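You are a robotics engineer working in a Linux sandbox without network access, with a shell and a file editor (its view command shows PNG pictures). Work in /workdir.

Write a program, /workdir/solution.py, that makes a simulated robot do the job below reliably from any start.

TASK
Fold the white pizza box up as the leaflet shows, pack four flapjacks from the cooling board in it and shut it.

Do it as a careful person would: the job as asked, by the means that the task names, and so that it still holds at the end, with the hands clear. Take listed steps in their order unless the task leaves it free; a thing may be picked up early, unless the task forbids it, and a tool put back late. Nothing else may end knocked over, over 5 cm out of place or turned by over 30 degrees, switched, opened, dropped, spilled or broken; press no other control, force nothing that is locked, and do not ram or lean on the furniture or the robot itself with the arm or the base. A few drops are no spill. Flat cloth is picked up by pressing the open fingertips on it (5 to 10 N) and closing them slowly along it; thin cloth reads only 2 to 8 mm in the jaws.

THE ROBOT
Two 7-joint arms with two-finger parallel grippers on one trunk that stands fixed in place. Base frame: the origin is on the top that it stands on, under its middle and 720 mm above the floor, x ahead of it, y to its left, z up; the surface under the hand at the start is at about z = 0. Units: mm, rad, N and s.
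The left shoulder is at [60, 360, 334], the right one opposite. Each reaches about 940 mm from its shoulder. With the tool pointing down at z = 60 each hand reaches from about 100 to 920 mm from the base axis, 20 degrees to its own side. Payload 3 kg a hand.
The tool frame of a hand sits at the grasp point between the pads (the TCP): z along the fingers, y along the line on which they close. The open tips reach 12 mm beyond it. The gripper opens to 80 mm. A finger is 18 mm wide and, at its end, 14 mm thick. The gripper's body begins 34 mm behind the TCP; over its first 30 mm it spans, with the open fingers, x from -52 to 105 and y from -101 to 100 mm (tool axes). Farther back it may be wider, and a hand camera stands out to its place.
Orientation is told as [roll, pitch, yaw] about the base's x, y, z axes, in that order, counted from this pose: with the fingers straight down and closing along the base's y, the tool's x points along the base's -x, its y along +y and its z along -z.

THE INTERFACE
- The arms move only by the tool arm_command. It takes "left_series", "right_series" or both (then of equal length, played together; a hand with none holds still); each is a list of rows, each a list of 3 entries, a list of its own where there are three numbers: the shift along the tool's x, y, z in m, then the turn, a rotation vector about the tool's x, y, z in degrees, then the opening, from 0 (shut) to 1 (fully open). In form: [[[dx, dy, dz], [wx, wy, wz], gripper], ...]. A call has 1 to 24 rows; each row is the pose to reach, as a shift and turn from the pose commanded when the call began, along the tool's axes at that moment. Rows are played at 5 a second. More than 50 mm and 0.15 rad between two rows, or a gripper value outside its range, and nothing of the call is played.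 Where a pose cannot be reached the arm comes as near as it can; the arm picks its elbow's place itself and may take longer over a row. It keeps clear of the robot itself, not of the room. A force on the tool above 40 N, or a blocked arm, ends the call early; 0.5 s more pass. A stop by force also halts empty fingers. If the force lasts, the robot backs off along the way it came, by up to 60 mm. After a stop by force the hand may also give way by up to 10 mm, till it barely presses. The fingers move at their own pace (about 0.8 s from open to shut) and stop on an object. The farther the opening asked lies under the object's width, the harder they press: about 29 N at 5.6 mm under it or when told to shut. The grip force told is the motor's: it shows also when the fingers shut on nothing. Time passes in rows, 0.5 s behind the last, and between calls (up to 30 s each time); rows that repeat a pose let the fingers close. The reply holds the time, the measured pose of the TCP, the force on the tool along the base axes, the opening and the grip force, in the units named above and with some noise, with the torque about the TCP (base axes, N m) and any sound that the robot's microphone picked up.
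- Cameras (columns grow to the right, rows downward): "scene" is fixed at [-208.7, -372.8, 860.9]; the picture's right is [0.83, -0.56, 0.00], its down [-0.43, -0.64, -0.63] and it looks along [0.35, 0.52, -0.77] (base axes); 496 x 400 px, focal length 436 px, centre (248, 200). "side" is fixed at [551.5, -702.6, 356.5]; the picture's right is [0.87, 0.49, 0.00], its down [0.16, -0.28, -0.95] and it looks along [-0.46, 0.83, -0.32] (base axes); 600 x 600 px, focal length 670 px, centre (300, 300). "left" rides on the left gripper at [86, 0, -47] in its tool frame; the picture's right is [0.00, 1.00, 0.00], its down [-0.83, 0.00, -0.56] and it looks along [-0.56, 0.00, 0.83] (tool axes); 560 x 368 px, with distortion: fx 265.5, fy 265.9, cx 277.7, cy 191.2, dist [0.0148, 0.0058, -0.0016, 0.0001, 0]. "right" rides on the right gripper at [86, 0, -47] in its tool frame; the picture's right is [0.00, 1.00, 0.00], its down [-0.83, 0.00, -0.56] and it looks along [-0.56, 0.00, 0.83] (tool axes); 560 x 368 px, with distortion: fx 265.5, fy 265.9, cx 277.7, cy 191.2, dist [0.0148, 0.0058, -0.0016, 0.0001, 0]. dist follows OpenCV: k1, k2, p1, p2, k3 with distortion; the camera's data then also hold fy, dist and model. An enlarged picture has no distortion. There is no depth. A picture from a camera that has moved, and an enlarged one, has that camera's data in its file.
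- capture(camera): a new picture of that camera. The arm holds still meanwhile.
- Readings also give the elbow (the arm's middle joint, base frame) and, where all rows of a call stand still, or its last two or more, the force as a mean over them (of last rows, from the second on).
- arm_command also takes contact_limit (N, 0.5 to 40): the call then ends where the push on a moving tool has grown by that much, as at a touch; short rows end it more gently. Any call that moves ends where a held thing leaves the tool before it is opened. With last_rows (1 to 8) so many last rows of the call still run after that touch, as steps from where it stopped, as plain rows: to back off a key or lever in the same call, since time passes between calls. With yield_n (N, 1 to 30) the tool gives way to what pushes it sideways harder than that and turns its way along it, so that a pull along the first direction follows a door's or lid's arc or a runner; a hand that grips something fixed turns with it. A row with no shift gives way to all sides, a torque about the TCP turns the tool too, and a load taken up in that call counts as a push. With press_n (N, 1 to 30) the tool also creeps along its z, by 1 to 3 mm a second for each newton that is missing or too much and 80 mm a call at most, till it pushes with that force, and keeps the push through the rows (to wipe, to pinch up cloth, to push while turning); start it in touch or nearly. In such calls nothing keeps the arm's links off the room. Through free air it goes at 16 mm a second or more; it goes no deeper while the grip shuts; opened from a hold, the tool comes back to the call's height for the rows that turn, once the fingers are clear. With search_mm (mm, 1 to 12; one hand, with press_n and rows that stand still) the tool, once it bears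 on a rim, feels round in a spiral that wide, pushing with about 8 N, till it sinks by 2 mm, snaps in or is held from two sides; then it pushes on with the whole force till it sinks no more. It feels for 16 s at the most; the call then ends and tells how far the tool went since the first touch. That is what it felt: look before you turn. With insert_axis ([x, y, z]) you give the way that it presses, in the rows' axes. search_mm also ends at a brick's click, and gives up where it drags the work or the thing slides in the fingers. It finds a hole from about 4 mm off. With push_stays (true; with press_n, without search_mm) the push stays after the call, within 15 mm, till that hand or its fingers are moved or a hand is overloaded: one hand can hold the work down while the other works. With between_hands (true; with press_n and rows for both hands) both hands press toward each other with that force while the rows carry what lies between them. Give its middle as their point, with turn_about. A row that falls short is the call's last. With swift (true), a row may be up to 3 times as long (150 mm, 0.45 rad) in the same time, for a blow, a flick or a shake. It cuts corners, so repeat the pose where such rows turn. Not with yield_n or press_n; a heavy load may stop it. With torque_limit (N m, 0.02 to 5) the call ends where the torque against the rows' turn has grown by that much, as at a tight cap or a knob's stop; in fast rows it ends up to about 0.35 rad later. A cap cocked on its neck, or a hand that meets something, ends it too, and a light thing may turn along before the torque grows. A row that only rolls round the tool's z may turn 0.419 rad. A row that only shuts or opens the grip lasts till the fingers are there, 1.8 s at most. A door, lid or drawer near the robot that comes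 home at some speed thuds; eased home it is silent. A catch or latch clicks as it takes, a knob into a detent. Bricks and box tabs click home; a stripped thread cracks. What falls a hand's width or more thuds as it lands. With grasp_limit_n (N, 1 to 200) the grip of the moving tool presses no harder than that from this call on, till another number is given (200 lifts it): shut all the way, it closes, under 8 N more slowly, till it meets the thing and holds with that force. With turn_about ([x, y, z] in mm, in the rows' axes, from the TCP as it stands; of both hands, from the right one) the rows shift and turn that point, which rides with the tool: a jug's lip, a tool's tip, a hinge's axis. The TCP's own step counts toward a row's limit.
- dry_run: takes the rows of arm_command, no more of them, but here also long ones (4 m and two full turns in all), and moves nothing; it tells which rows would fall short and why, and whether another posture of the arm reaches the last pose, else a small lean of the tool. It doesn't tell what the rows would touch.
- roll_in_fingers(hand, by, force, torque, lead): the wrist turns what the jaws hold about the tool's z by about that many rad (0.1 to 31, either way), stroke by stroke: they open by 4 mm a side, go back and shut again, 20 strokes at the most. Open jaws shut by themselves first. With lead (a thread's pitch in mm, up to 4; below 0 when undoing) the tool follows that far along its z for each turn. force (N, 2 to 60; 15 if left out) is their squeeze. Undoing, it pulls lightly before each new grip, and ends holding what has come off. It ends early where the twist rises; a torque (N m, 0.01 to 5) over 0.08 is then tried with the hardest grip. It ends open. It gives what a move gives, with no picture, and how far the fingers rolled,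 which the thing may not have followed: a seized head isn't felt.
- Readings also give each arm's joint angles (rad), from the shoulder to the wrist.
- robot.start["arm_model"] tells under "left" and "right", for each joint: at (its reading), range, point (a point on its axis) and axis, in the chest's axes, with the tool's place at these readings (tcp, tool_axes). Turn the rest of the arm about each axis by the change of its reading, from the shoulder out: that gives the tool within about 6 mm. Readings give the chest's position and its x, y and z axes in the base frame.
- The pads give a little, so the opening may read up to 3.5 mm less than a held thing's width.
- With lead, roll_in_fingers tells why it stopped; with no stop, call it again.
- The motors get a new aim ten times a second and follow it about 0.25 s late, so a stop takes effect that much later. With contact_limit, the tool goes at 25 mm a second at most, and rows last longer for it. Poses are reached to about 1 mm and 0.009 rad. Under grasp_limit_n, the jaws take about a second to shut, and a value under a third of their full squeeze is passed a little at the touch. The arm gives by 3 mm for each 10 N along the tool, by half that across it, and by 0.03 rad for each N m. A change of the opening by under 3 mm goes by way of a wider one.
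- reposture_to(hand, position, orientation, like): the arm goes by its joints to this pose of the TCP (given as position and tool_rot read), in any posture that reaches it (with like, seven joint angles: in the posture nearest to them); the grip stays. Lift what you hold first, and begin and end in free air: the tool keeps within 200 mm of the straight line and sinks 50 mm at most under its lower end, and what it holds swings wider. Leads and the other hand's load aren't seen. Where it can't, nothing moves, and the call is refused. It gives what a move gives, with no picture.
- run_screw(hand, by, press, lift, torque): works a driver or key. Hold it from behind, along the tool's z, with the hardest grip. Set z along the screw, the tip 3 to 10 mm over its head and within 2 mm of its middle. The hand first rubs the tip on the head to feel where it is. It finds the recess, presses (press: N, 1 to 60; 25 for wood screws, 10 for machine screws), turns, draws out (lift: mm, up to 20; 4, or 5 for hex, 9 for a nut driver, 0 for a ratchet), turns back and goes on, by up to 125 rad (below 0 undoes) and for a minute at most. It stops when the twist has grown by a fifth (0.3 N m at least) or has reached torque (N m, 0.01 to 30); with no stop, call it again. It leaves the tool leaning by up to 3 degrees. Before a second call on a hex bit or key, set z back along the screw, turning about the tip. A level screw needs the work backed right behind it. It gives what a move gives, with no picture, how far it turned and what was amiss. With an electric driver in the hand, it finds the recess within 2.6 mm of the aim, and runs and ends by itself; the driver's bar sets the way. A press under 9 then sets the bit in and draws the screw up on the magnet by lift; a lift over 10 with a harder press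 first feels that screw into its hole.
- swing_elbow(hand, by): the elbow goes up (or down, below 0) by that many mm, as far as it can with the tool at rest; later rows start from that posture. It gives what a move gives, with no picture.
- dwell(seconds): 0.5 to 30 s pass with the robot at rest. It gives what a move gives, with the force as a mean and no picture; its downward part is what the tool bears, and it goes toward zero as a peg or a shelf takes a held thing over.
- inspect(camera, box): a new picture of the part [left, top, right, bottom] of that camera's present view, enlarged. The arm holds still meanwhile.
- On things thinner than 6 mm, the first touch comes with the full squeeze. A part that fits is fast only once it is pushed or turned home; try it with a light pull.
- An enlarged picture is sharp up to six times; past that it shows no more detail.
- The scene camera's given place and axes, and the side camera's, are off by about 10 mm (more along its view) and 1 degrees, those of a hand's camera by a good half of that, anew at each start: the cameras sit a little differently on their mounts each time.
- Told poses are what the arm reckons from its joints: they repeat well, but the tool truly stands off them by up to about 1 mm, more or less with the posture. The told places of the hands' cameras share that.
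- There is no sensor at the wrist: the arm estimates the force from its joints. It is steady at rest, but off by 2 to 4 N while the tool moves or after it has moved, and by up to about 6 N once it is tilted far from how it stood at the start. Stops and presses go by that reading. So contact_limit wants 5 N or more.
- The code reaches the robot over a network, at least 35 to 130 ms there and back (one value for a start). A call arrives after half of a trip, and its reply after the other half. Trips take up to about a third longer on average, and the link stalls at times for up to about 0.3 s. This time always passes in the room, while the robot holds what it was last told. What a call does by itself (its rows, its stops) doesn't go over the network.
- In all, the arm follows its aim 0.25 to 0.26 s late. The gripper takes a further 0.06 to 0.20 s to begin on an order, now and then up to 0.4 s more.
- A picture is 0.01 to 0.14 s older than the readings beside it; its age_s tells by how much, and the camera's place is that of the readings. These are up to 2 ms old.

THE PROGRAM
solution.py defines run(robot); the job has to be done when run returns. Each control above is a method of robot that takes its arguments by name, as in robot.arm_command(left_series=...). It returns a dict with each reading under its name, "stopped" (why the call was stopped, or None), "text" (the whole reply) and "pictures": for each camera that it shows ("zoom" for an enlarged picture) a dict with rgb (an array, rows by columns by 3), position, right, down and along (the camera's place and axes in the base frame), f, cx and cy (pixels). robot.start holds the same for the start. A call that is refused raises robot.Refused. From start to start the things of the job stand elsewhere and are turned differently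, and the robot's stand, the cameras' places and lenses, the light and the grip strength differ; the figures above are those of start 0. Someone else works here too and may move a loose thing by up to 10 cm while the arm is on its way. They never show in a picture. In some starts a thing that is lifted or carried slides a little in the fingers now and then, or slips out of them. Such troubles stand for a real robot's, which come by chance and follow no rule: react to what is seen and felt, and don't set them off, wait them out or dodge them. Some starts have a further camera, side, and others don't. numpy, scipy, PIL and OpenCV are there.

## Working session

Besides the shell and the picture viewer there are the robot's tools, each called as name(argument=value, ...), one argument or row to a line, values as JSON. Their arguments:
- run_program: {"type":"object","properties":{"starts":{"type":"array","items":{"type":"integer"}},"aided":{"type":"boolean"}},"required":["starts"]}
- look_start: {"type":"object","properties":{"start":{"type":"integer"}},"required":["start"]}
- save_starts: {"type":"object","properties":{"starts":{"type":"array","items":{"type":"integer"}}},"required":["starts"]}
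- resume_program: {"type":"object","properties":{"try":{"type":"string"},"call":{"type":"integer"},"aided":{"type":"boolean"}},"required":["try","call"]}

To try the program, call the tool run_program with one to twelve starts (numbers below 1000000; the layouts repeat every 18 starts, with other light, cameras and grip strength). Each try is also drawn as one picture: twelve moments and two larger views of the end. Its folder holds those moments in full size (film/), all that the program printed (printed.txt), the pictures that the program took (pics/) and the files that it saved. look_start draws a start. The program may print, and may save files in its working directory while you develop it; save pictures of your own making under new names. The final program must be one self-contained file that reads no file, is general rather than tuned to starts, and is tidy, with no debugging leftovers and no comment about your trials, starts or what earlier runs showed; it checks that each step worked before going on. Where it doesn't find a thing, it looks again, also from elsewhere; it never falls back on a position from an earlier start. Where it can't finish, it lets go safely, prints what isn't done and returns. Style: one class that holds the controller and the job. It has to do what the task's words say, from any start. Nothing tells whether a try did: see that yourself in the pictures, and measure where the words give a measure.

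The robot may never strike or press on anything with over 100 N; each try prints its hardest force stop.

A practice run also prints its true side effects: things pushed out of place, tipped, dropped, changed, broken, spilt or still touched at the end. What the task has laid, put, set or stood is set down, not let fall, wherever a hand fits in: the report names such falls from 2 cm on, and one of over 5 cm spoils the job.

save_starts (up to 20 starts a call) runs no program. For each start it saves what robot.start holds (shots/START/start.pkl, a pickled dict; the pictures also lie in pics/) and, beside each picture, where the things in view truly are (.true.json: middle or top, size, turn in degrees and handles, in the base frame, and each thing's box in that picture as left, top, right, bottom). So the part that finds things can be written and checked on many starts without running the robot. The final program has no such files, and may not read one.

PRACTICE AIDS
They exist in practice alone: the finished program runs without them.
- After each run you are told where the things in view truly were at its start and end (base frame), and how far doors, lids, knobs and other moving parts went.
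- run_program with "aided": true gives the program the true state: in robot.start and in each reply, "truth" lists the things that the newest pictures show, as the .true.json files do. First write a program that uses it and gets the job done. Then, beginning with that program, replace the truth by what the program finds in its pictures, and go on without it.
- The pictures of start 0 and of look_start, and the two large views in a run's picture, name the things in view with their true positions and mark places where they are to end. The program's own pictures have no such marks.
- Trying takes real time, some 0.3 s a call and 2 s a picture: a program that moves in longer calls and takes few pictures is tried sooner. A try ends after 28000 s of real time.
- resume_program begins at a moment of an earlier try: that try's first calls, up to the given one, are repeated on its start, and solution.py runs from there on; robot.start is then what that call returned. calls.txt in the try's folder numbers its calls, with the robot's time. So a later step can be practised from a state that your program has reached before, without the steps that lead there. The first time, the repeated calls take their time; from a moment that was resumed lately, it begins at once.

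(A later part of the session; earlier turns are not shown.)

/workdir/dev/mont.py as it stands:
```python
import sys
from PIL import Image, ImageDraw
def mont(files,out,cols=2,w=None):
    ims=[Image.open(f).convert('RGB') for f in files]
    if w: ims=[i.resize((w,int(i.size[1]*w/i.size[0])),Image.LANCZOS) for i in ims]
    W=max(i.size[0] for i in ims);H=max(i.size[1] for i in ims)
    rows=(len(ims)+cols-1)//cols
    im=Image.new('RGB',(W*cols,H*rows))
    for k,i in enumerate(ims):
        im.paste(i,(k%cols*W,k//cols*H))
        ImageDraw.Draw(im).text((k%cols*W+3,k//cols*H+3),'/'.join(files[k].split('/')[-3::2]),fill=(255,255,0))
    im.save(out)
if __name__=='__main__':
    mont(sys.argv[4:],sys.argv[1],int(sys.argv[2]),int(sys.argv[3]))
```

View /tmp/a.png

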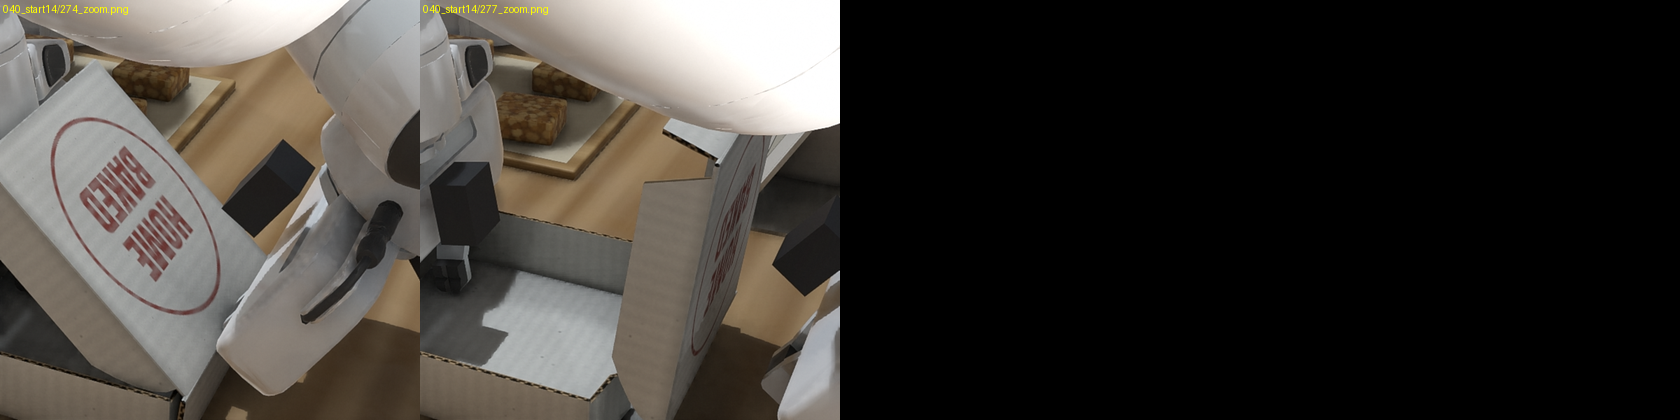

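```bash
cd /workdir; ls; ls dev dev/parts; cat dev/parts/10_head.py dev/parts/20_motion.py
```

```text
__pycache__
dev
pics
runs
shots
solution.py
start0
tools_truth.py
dev:
base.py
chk.py
fake.py
harness.py
kin.py
last.sh
mk.sh
mont.py
parts
scan.py
vis.py

dev/parts:
10_head.py
20_motion.py
40_fold.py
"""Fold a pizza box from its blank, pack four flapjacks in it and shut it.

Box frame: the origin is on the table under the middle of the box's floor,
u points to the lid, v to the left and z up. Lengths are in mm, angles in degrees.
"""
import re

import cv2
import numpy as np
from scipy.optimize import least_squares
from scipy.spatial.transform import Rotation

OTHER = {"left": "right", "right": "left"}
SIDE = {"left": 1, "right": -1}
DOWN = np.diag([-1.0, 1.0, -1.0])

# A fingertip: half its width, its thickness, and its reach beyond the TCP.
TIP_X, TIP_Y, TIP_Z = 8.8, 13.3, 12.0

# The card.
CARD = 3.0
WALL = 38.0
SIDE_V = 76.0
END_U = 81.5
EAR_U = 78.5
LID = 153.0
WING_V = 72.0
TUCK = 29.0

# Where both arms reach all round the blank.
WORK_PLACE = (320.0, -112.0)


class Trouble(Exception):
    """A step could not be done."""


def vec(*values):
    return np.array(values, float)


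def cos(angle):
    return np.cos(np.radians(angle))


def sin(angle):
    return np.sin(np.radians(angle))


def rot(axis, angle):
    return Rotation.from_euler(axis, angle, degrees=True).as_matrix()


def tool(yaw, lean=0.0, roll=0.0):
    """Axes of a hand that points down; it leans toward its camera, which is at -u for yaw 0."""
    return rot("z", yaw) @ rot("y", -lean) @ rot("x", roll) @ DOWN


POSTURE = {
    "left side": (1.0, 0.2, 0.0, 2.7, 0.0, 0.2, -0.6),
    "right side": (-0.5, 0.3, 0.6, 2.8, -1.4, 0.2, -0.2),
    "right holds side": (-0.1, 0.3, 0.4, 2.6, -2.2, -0.2, 0.8),
    "left holds side": (0.6, 0.4, 0.4, 2.5, 0.1, 0.1, -0.8),
    "left holds front": (1.7, 0.4, -0.4, 2.4, -0.1, 0.3, 1.4),
    "right ears": (-1.1, 0.8, 1.2, 2.6, -1.3, 0.8, -1.9),
    "right holds back": (-0.7, 0.8, 1.1, 2.4, -1.0, 0.8, -1.9),
    "left rolls": (1.3, 0.3, 0.0, 2.5, 0.0, 0.4, -0.2),
}


class PizzaBoxJob:
    def __init__(self, robot):
        self.robot = robot
        self.now = robot.start
        self.aim = {hand: self.pose(hand) for hand in SIDE}
        self.jaw = {hand: min(80.0, self.now[hand + "_grip_width"]) for hand in SIDE}
        self.rows = []
        self.set_box(*WORK_PLACE, 0.0)

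    # ---- moving ----

    def set_box(self, x, y, yaw):
        self.origin, self.yaw, self.axes = vec(x, y, 0), yaw, rot("z", yaw)

    def pose(self, hand):
        turn = Rotation.from_euler("xyz", self.now[hand + "_tool_rot"]).as_matrix()
        return vec(*self.now[hand + "_position"]), turn @ DOWN

    def place(self, hand):
        """The measured TCP in the box frame."""
        return self.axes.T @ (self.pose(hand)[0] - self.origin)

    def force(self, hand):
        """The force on the tool in the box frame."""
        return self.axes.T @ vec(*self.now.get(hand + "_mean force", self.now[hand + "_ft_force"]))

    def to_base(self, hand, point=None, axes=None, jaw=None, speed=200.0, rest=0):
        """Queue a straight move to a pose in the base frame, and `rest` rows of standing there."""
        start, start_axes, start_jaw = self.rows[-1] if self.rows else (*self.aim[hand], self.jaw[hand])
        shift = np.zeros(3) if point is None else vec(*point) - start
        turn = np.zeros(3) if axes is None else Rotation.from_matrix(start_axes.T @ axes).as_rotvec()
        opening = 0.0 if jaw is None else jaw - start_jaw
        count = max(1, int(np.ceil(max(np.linalg.norm(shift) * 5 / speed, np.linalg.norm(turn) / 0.145))))
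        for row in range(1, count + rest + 1):
            part = min(1.0, row / count)
            self.rows.append((start + part * shift, start_axes @ Rotation.from_rotvec(part * turn).as_matrix(),
                              start_jaw + part * opening))

    def to(self, hand, point=None, axes=None, **how):
        """Queue a straight move to a pose in the box frame."""
        self.to_base(hand, None if point is None else self.origin + self.axes @ vec(*point),
                     None if axes is None else self.axes @ axes, **how)

    def by(self, hand, shift, **how):
        """Queue a shift along the box's axes."""
        start = self.rows[-1][0] if self.rows else self.aim[hand][0]
        self.to_base(hand, start + self.axes @ vec(*shift), **how)

    def play(self, hand, may_stop=False, **options):
        """Play the queued rows; tell whether they ran to their end."""
        rows, self.rows = self.rows, []
        while rows:
            part = rows[:24]
            start, start_axes = self.aim[hand]
            series = [[(start_axes.T @ (point - start) / 1000).tolist(),
                       Rotation.from_matrix(start_axes.T @ axes).as_rotvec(degrees=True).tolist(),
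                       float(np.clip(jaw / 80, 0, 1))] for point, axes, jaw in part]
            self.now = self.robot.arm_command(**{hand + "_series": series}, **options)
            self.aim[hand], self.jaw[hand] = part[-1][:2], part[-1][2]
            stop = self.now["stopped"] or ("out of reach" in self.now["text"] and "out of reach")
            if stop or "press_n" in options:
                self.aim[hand] = self.pose(hand)
            if stop and may_stop:
                return False
            parted = re.search(r"row (\d+) .*held thing left", self.now["text"])
            if parted:
                # Card that parts from one finger while it is being folded is no reason to stop.
                done = int(parted.group(1))
                self.to_base(hand, *part[done - 1])
                rows, self.rows = self.rows + rows[done:], []
            elif stop:
                raise Trouble(f"the {hand} hand was held up: {stop}")
            else:
                rows = rows[24:]
        return True

    def settle(self, hand, tries=2):
        """Play the queued rows, which end in free air, and take out what error is left."""
        point, axes, _ = self.rows[-1]
        self.play(hand)
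        for _ in range(tries):
            at, at_axes = self.pose(hand)
            if np.abs(at - point).max() < 0.4 and Rotation.from_matrix(at_axes.T @ axes).magnitude() < 0.01:
                break
            self.aim[hand] = at, at_axes
            self.to_base(hand, point, axes, rest=1)
            self.play(hand)

    def posture(self, hand, point, axes, like):
        """Go by the joints to a pose in the box frame, in the arm posture nearest to `like`."""
        point, axes = self.origin + self.axes @ vec(*point), self.axes @ axes
        self.now = self.robot.reposture_to(hand=hand, position=point.tolist(), like=list(like),
                                           orientation=Rotation.from_matrix(axes @ DOWN).as_euler("xyz").tolist())
        self.aim[hand] = self.pose(hand) if self.now["stopped"] else (point, axes)
        if self.now["stopped"]:
            raise Trouble(f"the {hand} arm was held up: {self.now['stopped']}")

    def touch(self, hand, shift, speed=4.0, limit=5.0):
        """Feel along `shift`; give the place of the TCP at the touch, or None."""
        start, axes = self.aim[hand]
        self.by(hand, shift, speed=speed)
        if self.play(hand, may_stop=True, contact_limit=limit):
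            return None
        way = self.axes @ vec(*shift) / np.linalg.norm(shift)
        self.aim[hand] = start + way * ((self.pose(hand)[0] - start) @ way), axes
        return self.place(hand)
```

```bash
cd /workdir/dev; cat parts/40_fold.py; cat harness.py; cat mk.sh; cat last.sh
```

```text
    # ---- folding ----

    def felt(self, hand, way, least, free):
        """Whether the tool, pushing along `way`, meets at least that much more force than `free`."""
        return (free - self.force(hand)) @ vec(*way) >= least

    def clear_hands(self):
        self.to_base("right", (400, -125, 250), DOWN)
        self.play("right")
        at = self.pose("left")[0]
        self.to_base("left", (at[0] - 20, at[1], max(at[2], 350)), DOWN)
        self.to_base("left", (330, 200, 350))
        self.to_base("left", (250, 130, 260), tool(-45))
        self.play("left")

    def draw_blank(self):
        """Hook two fingertips into the floor's slots and draw the blank to the work place."""
        axes = tool(0, -35)
        edge = axes @ vec(-TIP_X, 0, TIP_Z)
        self.to("right", vec(-60, 0, 60) - edge, axes, jaw=70)
        self.to("right", vec(-80, 0, CARD + 3) - edge, speed=100)
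        self.settle("right", 1)
        top = self.touch("right", (0, 0, -8))
        self.by("right", (8, 0, -2.2), speed=8)
        self.play("right")
        hook = vec(-73, 0, 0) - edge
        hook[2] = top[2] - 2
        self.set_box(*WORK_PLACE, 0.0)
        self.to("right", hook, axes, speed=40)
        self.play("right")
        self.by("right", (-3, 0, 10), speed=50)
        self.to("right", (30, 0, 120))
        self.play("right")

    def hold(self, hand, u, v, axes, like, push=28.0):
        """Press the card to the table with two open fingertips, and keep pressing."""
        low = TIP_Z * -axes[2, 2] + TIP_X * abs(axes[2, 0]) + CARD
        self.to(hand, (u, v, 90), axes, jaw=64)
        self.play(hand)
        self.posture(hand, (u, v, 80), axes, like)
        self.to(hand, (u, v, low + 3), speed=120, rest=1)
        self.to(hand, (u, v, low - 1), speed=5)
        self.play(hand, may_stop=True)
        self.to(hand, rest=4)
        self.play(hand, press_n=push, push_stays=True)

    def let_go(self, hand, height=70.0):
        """End a press and lift the hand."""
        self.by(hand, (0, 0, height), rest=1)
        self.play(hand)
        self.aim[hand] = self.pose(hand)

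    def fold_over(self, hand, hinge, yaw, width, most, like):
        """Lift a flat panel by its edge and bend it over by `most`, so that it springs back to upright."""
        out = rot("z", yaw) @ vec(-1, 0, 0)

        def corner(reach, z, lean=0.0, **how):
            axes = tool(yaw, lean)
            self.to(hand, vec(*hinge, z + table) + reach * out - axes @ vec(-TIP_X, 0, TIP_Z), axes, **how)

        table = 0.0
        corner(width + 6, 60, jaw=0)
        self.play(hand)
        self.posture(hand, vec(*hinge, 50) + (width + 6 + TIP_X) * out, tool(yaw), like)
        corner(width + 5, 3, speed=100)
        self.settle(hand, 1)
        table = self.touch(hand, (0, 0, -7), speed=3.5)[2] - TIP_Z
        corner(width + 4, 0.6)
        self.settle(hand, 1)
        corner(width - 6, 0.6, speed=12)
        self.play(hand)
        for angle in range(8, 57, 8):
            corner((width - 6) * cos(angle), 0.6 + (width - 5) * sin(angle))
        self.to(hand, rest=3)
        self.play(hand)
        corner(width - 4, 0.8 * width, speed=60)
        corner(width + 4, 0.5 * width)
        corner(width + 4, 3, rest=1)
        corner(width - 4, 3, speed=15)
        self.play(hand)
        for angle in range(20, 60, 10):
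            corner(width * cos(angle) - 2, max(3, width * sin(angle) - 8.5))
        for angle in range(54, most + 1, 3):
            lean, arm = np.clip(angle - 60, 0, 10), width - 9
            if angle + lean < 90:
                corner(width * cos(angle) + 1.5 * sin(angle) - 10 * sin(lean), width * sin(angle) - 8.5, lean)
            else:
                corner(arm * cos(angle) + 1.5 * sin(angle), 1.5 + arm * sin(angle) - 1.5 * cos(angle), lean)
        self.play(hand)
        self.now = self.robot.dwell(seconds=12)
        corner(-0.3 * width, width - 6, 10, speed=40)
        corner(4, width - 2, 10, speed=40)
        corner(20, 50)
        self.play(hand)

    def fold_ears(self, hand, end, most=150):
        """Sweep the two ears at one end (+1 back, -1 front) inward, well past square."""
        axes, side = tool(90 + 90 * end), 87.0
        for sign in (1, -1):
            def finger(angle, z, gap=0.0, **how):
                along = vec(end * cos(angle), -sign * sin(angle), 0)
                normal = vec(end * sin(angle), sign * cos(angle), 0)
                jaw = np.interp(angle, (0, 60), (80, 50))
                height = np.interp(angle, (70, 110), (35, 19))
                hinge = vec(end * EAR_U, sign * (SIDE_V + height * cos(side)), z + TIP_Z)
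                off = CARD / 2 + gap + TIP_X * abs(normal[0]) + TIP_Y / 2 * abs(normal[1])
                self.to(hand, hinge + 30 * along + off * normal - vec(0, sign * (jaw + TIP_Y) / 2, 0), axes,
                        jaw=jaw, **how)

            finger(-25, 50, gap=4, rest=1)
            finger(-25, 20, gap=4, speed=100, rest=1)
            for angle in np.linspace(-25, most, 20):
                finger(angle, 20)
            self.to(hand, rest=5)
            self.play(hand)
            finger(most - 25, 24)
            finger(most - 50, 34)
            finger(most - 70, 55, speed=60)
            self.play(hand)

    def roll_front(self):
        hand = "left"

        def back(u, z, v, jaw=0.0, **how):
            axes = tool(-90)
            self.to(hand, vec(u, v, z + table) - axes @ vec(0, jaw / 2 + TIP_Y, TIP_Z), axes, jaw=jaw, **how)

        table = 0.0
        back(-END_U - 86, 60, 0)
        self.play(hand)
        self.posture(hand, (-END_U - 86 - TIP_Y, 0, 50), tool(-90), POSTURE["left rolls"])
        back(-END_U - 85, 3, 0, speed=100)
        self.settle(hand, 1)
        table = self.touch(hand, (0, 0, -7), speed=3.5)[2] - TIP_Z
        back(-END_U - 84, 0.5, 0)
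        self.settle(hand, 1)
        back(-END_U - 74, 0.5, 0, speed=12)
        self.play(hand)
        for angle in range(6, 66, 6):
            back(-END_U - WALL - 35 * cos(angle), 0.5 + 36 * sin(angle), 0)
        self.to(hand, rest=3)
        self.play(hand)
        back(-END_U - 66, 42, 0, speed=40)
        back(-END_U - 86, 34, 0, speed=60)
        back(-END_U - 86, 6, 0, rest=1)
        back(-END_U - 72, 6, 0, speed=25)
        self.play(hand)
        for angle in range(15, 91, 5):
            back(-END_U - 73 * cos(angle), 75 * sin(angle) - 9, np.clip((angle - 60) * 1.5, 0, 44), np.clip((angle - 60) * 1.2, 0, 34))
        self.play(hand)
        for angle in range(10, 91, 10):
            reach = np.interp(angle, (60, 90), (36, 44))
            back(-END_U + reach * sin(angle) - 1.5 * cos(angle), 39.5 + reach * cos(angle) + 1.5 * sin(angle), 44,
                 np.interp(angle, (30, 90), (34, 46)), speed=25)
        self.play(hand)
        for part in ((10, 20), (30, 40), (50, 60)):
            for angle in part:
                reach = np.interp(angle, (0, 60), (25, 33))
                pad = -75.5 + reach * cos(angle) + 1.5 * sin(angle)
                back(pad + TIP_Y, 39.3 - reach * sin(angle) + 1.5 * cos(angle), 44,
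                     pad - np.interp(angle, (0, 25, 55), (-97, -90, -83.5)), speed=15)
            self.play(hand)
        back(-62 + TIP_Y, 9, 44, 21, speed=10)
        self.play(hand)
        back(-72 + TIP_Y, 9, 44, 10, speed=8)
        self.play(hand)
        self.to(hand, jaw=0, rest=3)
        self.play(hand)


# ================= dev harness =================
import pickle, re, sys, traceback
np.set_printoptions(precision=1,suppress=True,linewidth=200)
STD=re.compile(r'^(clock|(left|right)_(position|tool_rot|ft_force|torque|grip_width|grip_force|joint angles|elbow):|chest|(left|right) joints allow)')
class Spy:
    def __init__(s,robot): s.r=robot; s.start=robot.start; s.Refused=robot.Refused; s.n=0; s.hist=[]; s.seen={}; s.job=None; s.last=robot.start; s.quiet=False
    def tr(s,r):
        o=[]
        for t in r.get('truth') or []:
            if t['name']=='white pizza box':
                x=np.array([*t['centre'],t['yaw']+90,t['tilt']])
                if np.abs(s.seen.get('box',x+9)-x).max()>1.1: o.append('BOX(%d,%d,%d y%d t%d)'%tuple(x)); s.seen['box']=x
            elif 'now' in t and 'pizza' in t['name']:
                k=''.join(w[0] for w in t['name'][16:].split())
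                if abs(s.seen.get(k,0)-t['now'])>0.9: o.append('%s=%.0f'%(k,t['now'])); s.seen[k]=t['now']
        return ' '.join(sorted(o))
    def __getattr__(s,name):
        def call(**kw):
            r=getattr(s.r,name)(**kw); s.n+=1; j=s.job
            if 'truth' in r: s.last=r
            f=sys._getframe(1)
            while f.f_code.co_name in('play','settle','touch','posture','wait','look'): f=f.f_back
            s.hist.append({k:v for k,v in r.items() if k!='pictures'})
            if s.quiet: return r
            hs=[h for h in SIDE if h+'_series' in kw or kw.get('hand')==h or name=='dwell']
            x=' / '.join(l for l in r['text'].split('\n') if not STD.match(l) and 'stops so far' not in l and 'mean force' not in l and 'still pressing' not in l) if hs else ''
            x=re.sub(r'stopped in row (\d+) .*as much as was asked.*?tool got',r'TOUCH\1',x).replace('out of reach, approached as far as the arm can','OOR')
            print(s.n,f.f_code.co_name[:11],'' if name=='arm_command' else name[:4],'t%.0f'%r.get('clock',0),*['%s%s F%s w%.1f'%(h[0].upper(),j.axes.T@(vec(*r[h+'_position'])-j.origin),(j.axes.T@vec(*r.get(h+'_mean force',r[h+'_ft_force']))).round().astype(int),r[h+'_grip_width']) for h in hs],s.tr(r),x)
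            return r
        return call
class Dev(PizzaBoxJob):
    def __init__(s,robot):
        spy=Spy(robot); spy.job=s; super().__init__(spy)
    def true_box(s):
        T={t['name']:t for t in s.robot.last['truth']}; t=T['white pizza box']; yaw=t['yaw']+90
        ys=[np.degrees(np.arctan2(u['axis'][1],u['axis'][0])) for n,u in T.items() if n[16:] in('back wall','lid','lid flap','left side','right side','front wall')]
        if ys: yaw+=np.mean([(y-yaw+45)%90-45 for y in ys])
        return t['centre'][0],t['centre'][1],yaw
    def frame(s): s.set_box(*s.true_box())
    def snap(s,cam,p=None,r=150):
        if p is None: return s.robot.capture(camera=cam)
        c=CAMS[cam]; d=s.origin+s.axes@vec(*p)-c['position']; z=d@c['along']; u=c['cx']+c['f']*(d@c['right'])/z; v=c['cy']+c['f']*(d@c['down'])/z; k=c['f']*r/z
        return s.robot.inspect(camera=cam,box=[int(max(0,u-k)),int(max(0,v-k)),int(min(2*c['cx'],u+k)),int(min(2*c['cy'],v+k))])
CAMS={'scene':dict(position=vec(-208.7,-372.8,860.9),right=vec(.83,-.56,0),down=vec(-.43,-.64,-.63),along=vec(.35,.52,-.77),f=436,cx=248,cy=200),
      'side':dict(position=vec(551.5,-702.6,356.5),right=vec(.87,.49,0),down=vec(.16,-.28,-.95),along=vec(-.46,.83,-.32),f=670,cx=300,cy=300)}
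def run(robot):
    j=Dev(robot)
    try: test(j)
    except Exception: traceback.print_exc(limit=-2,file=sys.stdout)
    pickle.dump(j.robot.hist,open('hist.pkl','wb'))
    print(' '*3000)
#!/bin/bash
# build a dev solution: parts + harness + test from stdin
cd /workdir; cat dev/parts/*.py dev/harness.py - > solution.py; python3 -m py_compile solution.py
#!/bin/bash
# show last run: log + montage
d=$(ls -d runs/* | tail -1); echo $d; sed 's/ *$//' $d/printed.txt | cut -c1-${3:-330}
f=$(ls $d/pics/*.png 2>/dev/null | grep -v /000_); [ -n "$f" ] && python3 dev/mont.py /tmp/a.png ${1:-3} ${2:-0} $f
tail -n1 $d/calls.txt
```

```bash
cd /workdir; ls runs; sed -n '/^def test/,$p' solution.py; for r in 034 035 036 037 038 039 040; do echo "=== $r"; ls runs/${r}_*; done
```

```text
002_start4
003_start4
004_start0
005_start0
006_start0
006_start17
007_start7
008_start2
009_start7
010_start7
011_start7
012_start7
013_start7
014_start7
015_start7
016_start1
016_start16
017_start8
018_start8
019_start8
020_start8
021_start8
022_start8
023_start14
024_start14
025_start14
026_start14
027_start14
028_start14
029_start14
030_start14
031_start14
032_start14
033_start14
034_start14
035_start14
036_start14
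037_start14
038_start14
039_start14
040_start14
def test(j):
    j.frame()
    def corner(u,z,lean,v=0,**how):
        axes=tool(180,lean); j.to('right',vec(u,v,z)-axes@vec(-TIP_X,0,TIP_Z),axes,**how)
    def lid(b,l,R,lean,v=0):
        f=b+l; corner(81.5+38.5*cos(b)+R*cos(f)+1.5*sin(f),1.5+38.5*sin(b)+R*sin(f)-1.5*cos(f),lean,v,speed=50)
    def wall(b,r,lean,v=0): corner(81.5+r*cos(b)+1.5*sin(b),1.5+r*sin(b)-1.5*cos(b),lean,v,speed=20)
    def path(K,**kw):
        K=np.array(K,float)
        for a,b in zip(K,K[1:]):
            for t in (.25,.5,.75,1): lid(*(a+(b-a)*t),**kw)
            j.play('right')
    j.by('right',(8,0,0))
    lid(12,38,150,30); lid(12,42,138,30); j.play('right')
    path([(12,42,138,30),(12,84,130,30),(11,84,2,30),(20,76,2,30),(30,66,1,32)])
    for B in ((35,40,45),(50,55,60,65),(70,75,80,85,90),(94,),(98,)):
        for b in B: wall(b,np.interp(b,(30,50),(38,33)),35)
        j.play('right')
    j.robot.dwell(seconds=12); j.snap('side',(50,0,60),130)
    for b in range(90,40,-8): wall(b,33,38)
    j.by('right',(40,0,5),speed=50); j.play('right')
    j.robot.dwell(seconds=4); j.snap('side',(50,0,60),130)
    j.let_go('left',70)
    ax=tool(-25,18); e=ax@vec(-TIP_X,40+TIP_Y,TIP_Z)
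    j.to('left',vec(-92,52,80)-e,ax,jaw=80); j.play('left'); j.posture('left',vec(-92,52,70)-e,ax,[2.0, 0.4, -0.6, 2.5, -0.3, 0.1, 1.3])
    j.to('left',vec(-90,52,35)-e,speed=60); j.to('left',vec(-83.5,52,35)-e,speed=20); j.play('left')
    corner(140,25,35,45)
    for b in range(50,91,5): wall(b,35,30,45)
    j.play('right')
    path([(90,50,0,30),(90,60,6,30),(90,75,12,30),(90,82,20,30),(90,86,40,30),(90,88,80,25),(90,90,125,25),(90,91,125,25)],v=45)
    j.snap('side',(0,0,30),130)
    j.robot.dwell(seconds=10)
    j.by('right',(30,0,100),speed=50); j.play('right')
    j.robot.dwell(seconds=10)
    j.snap('side',(0,0,30),130)
=== 034
calls.txt
film
film.png
hist.pkl
pics
printed.txt
solution.py
=== 035
calls.txt
film
film.png
hist.pkl
pics
printed.txt
solution.py
=== 036
calls.txt
film
film.png
hist.pkl
pics
printed.txt
solution.py
=== 037
calls.txt
film
film.png
hist.pkl
pics
printed.txt
solution.py
=== 038
calls.txt
film
film.png
hist.pkl
pics
printed.txt
solution.py
=== 039
calls.txt
film
film.png
hist.pkl
pics
printed.txt
solution.py
=== 040
calls.txt
film
film.png
hist.pkl
pics
printed.txt
solution.py
```

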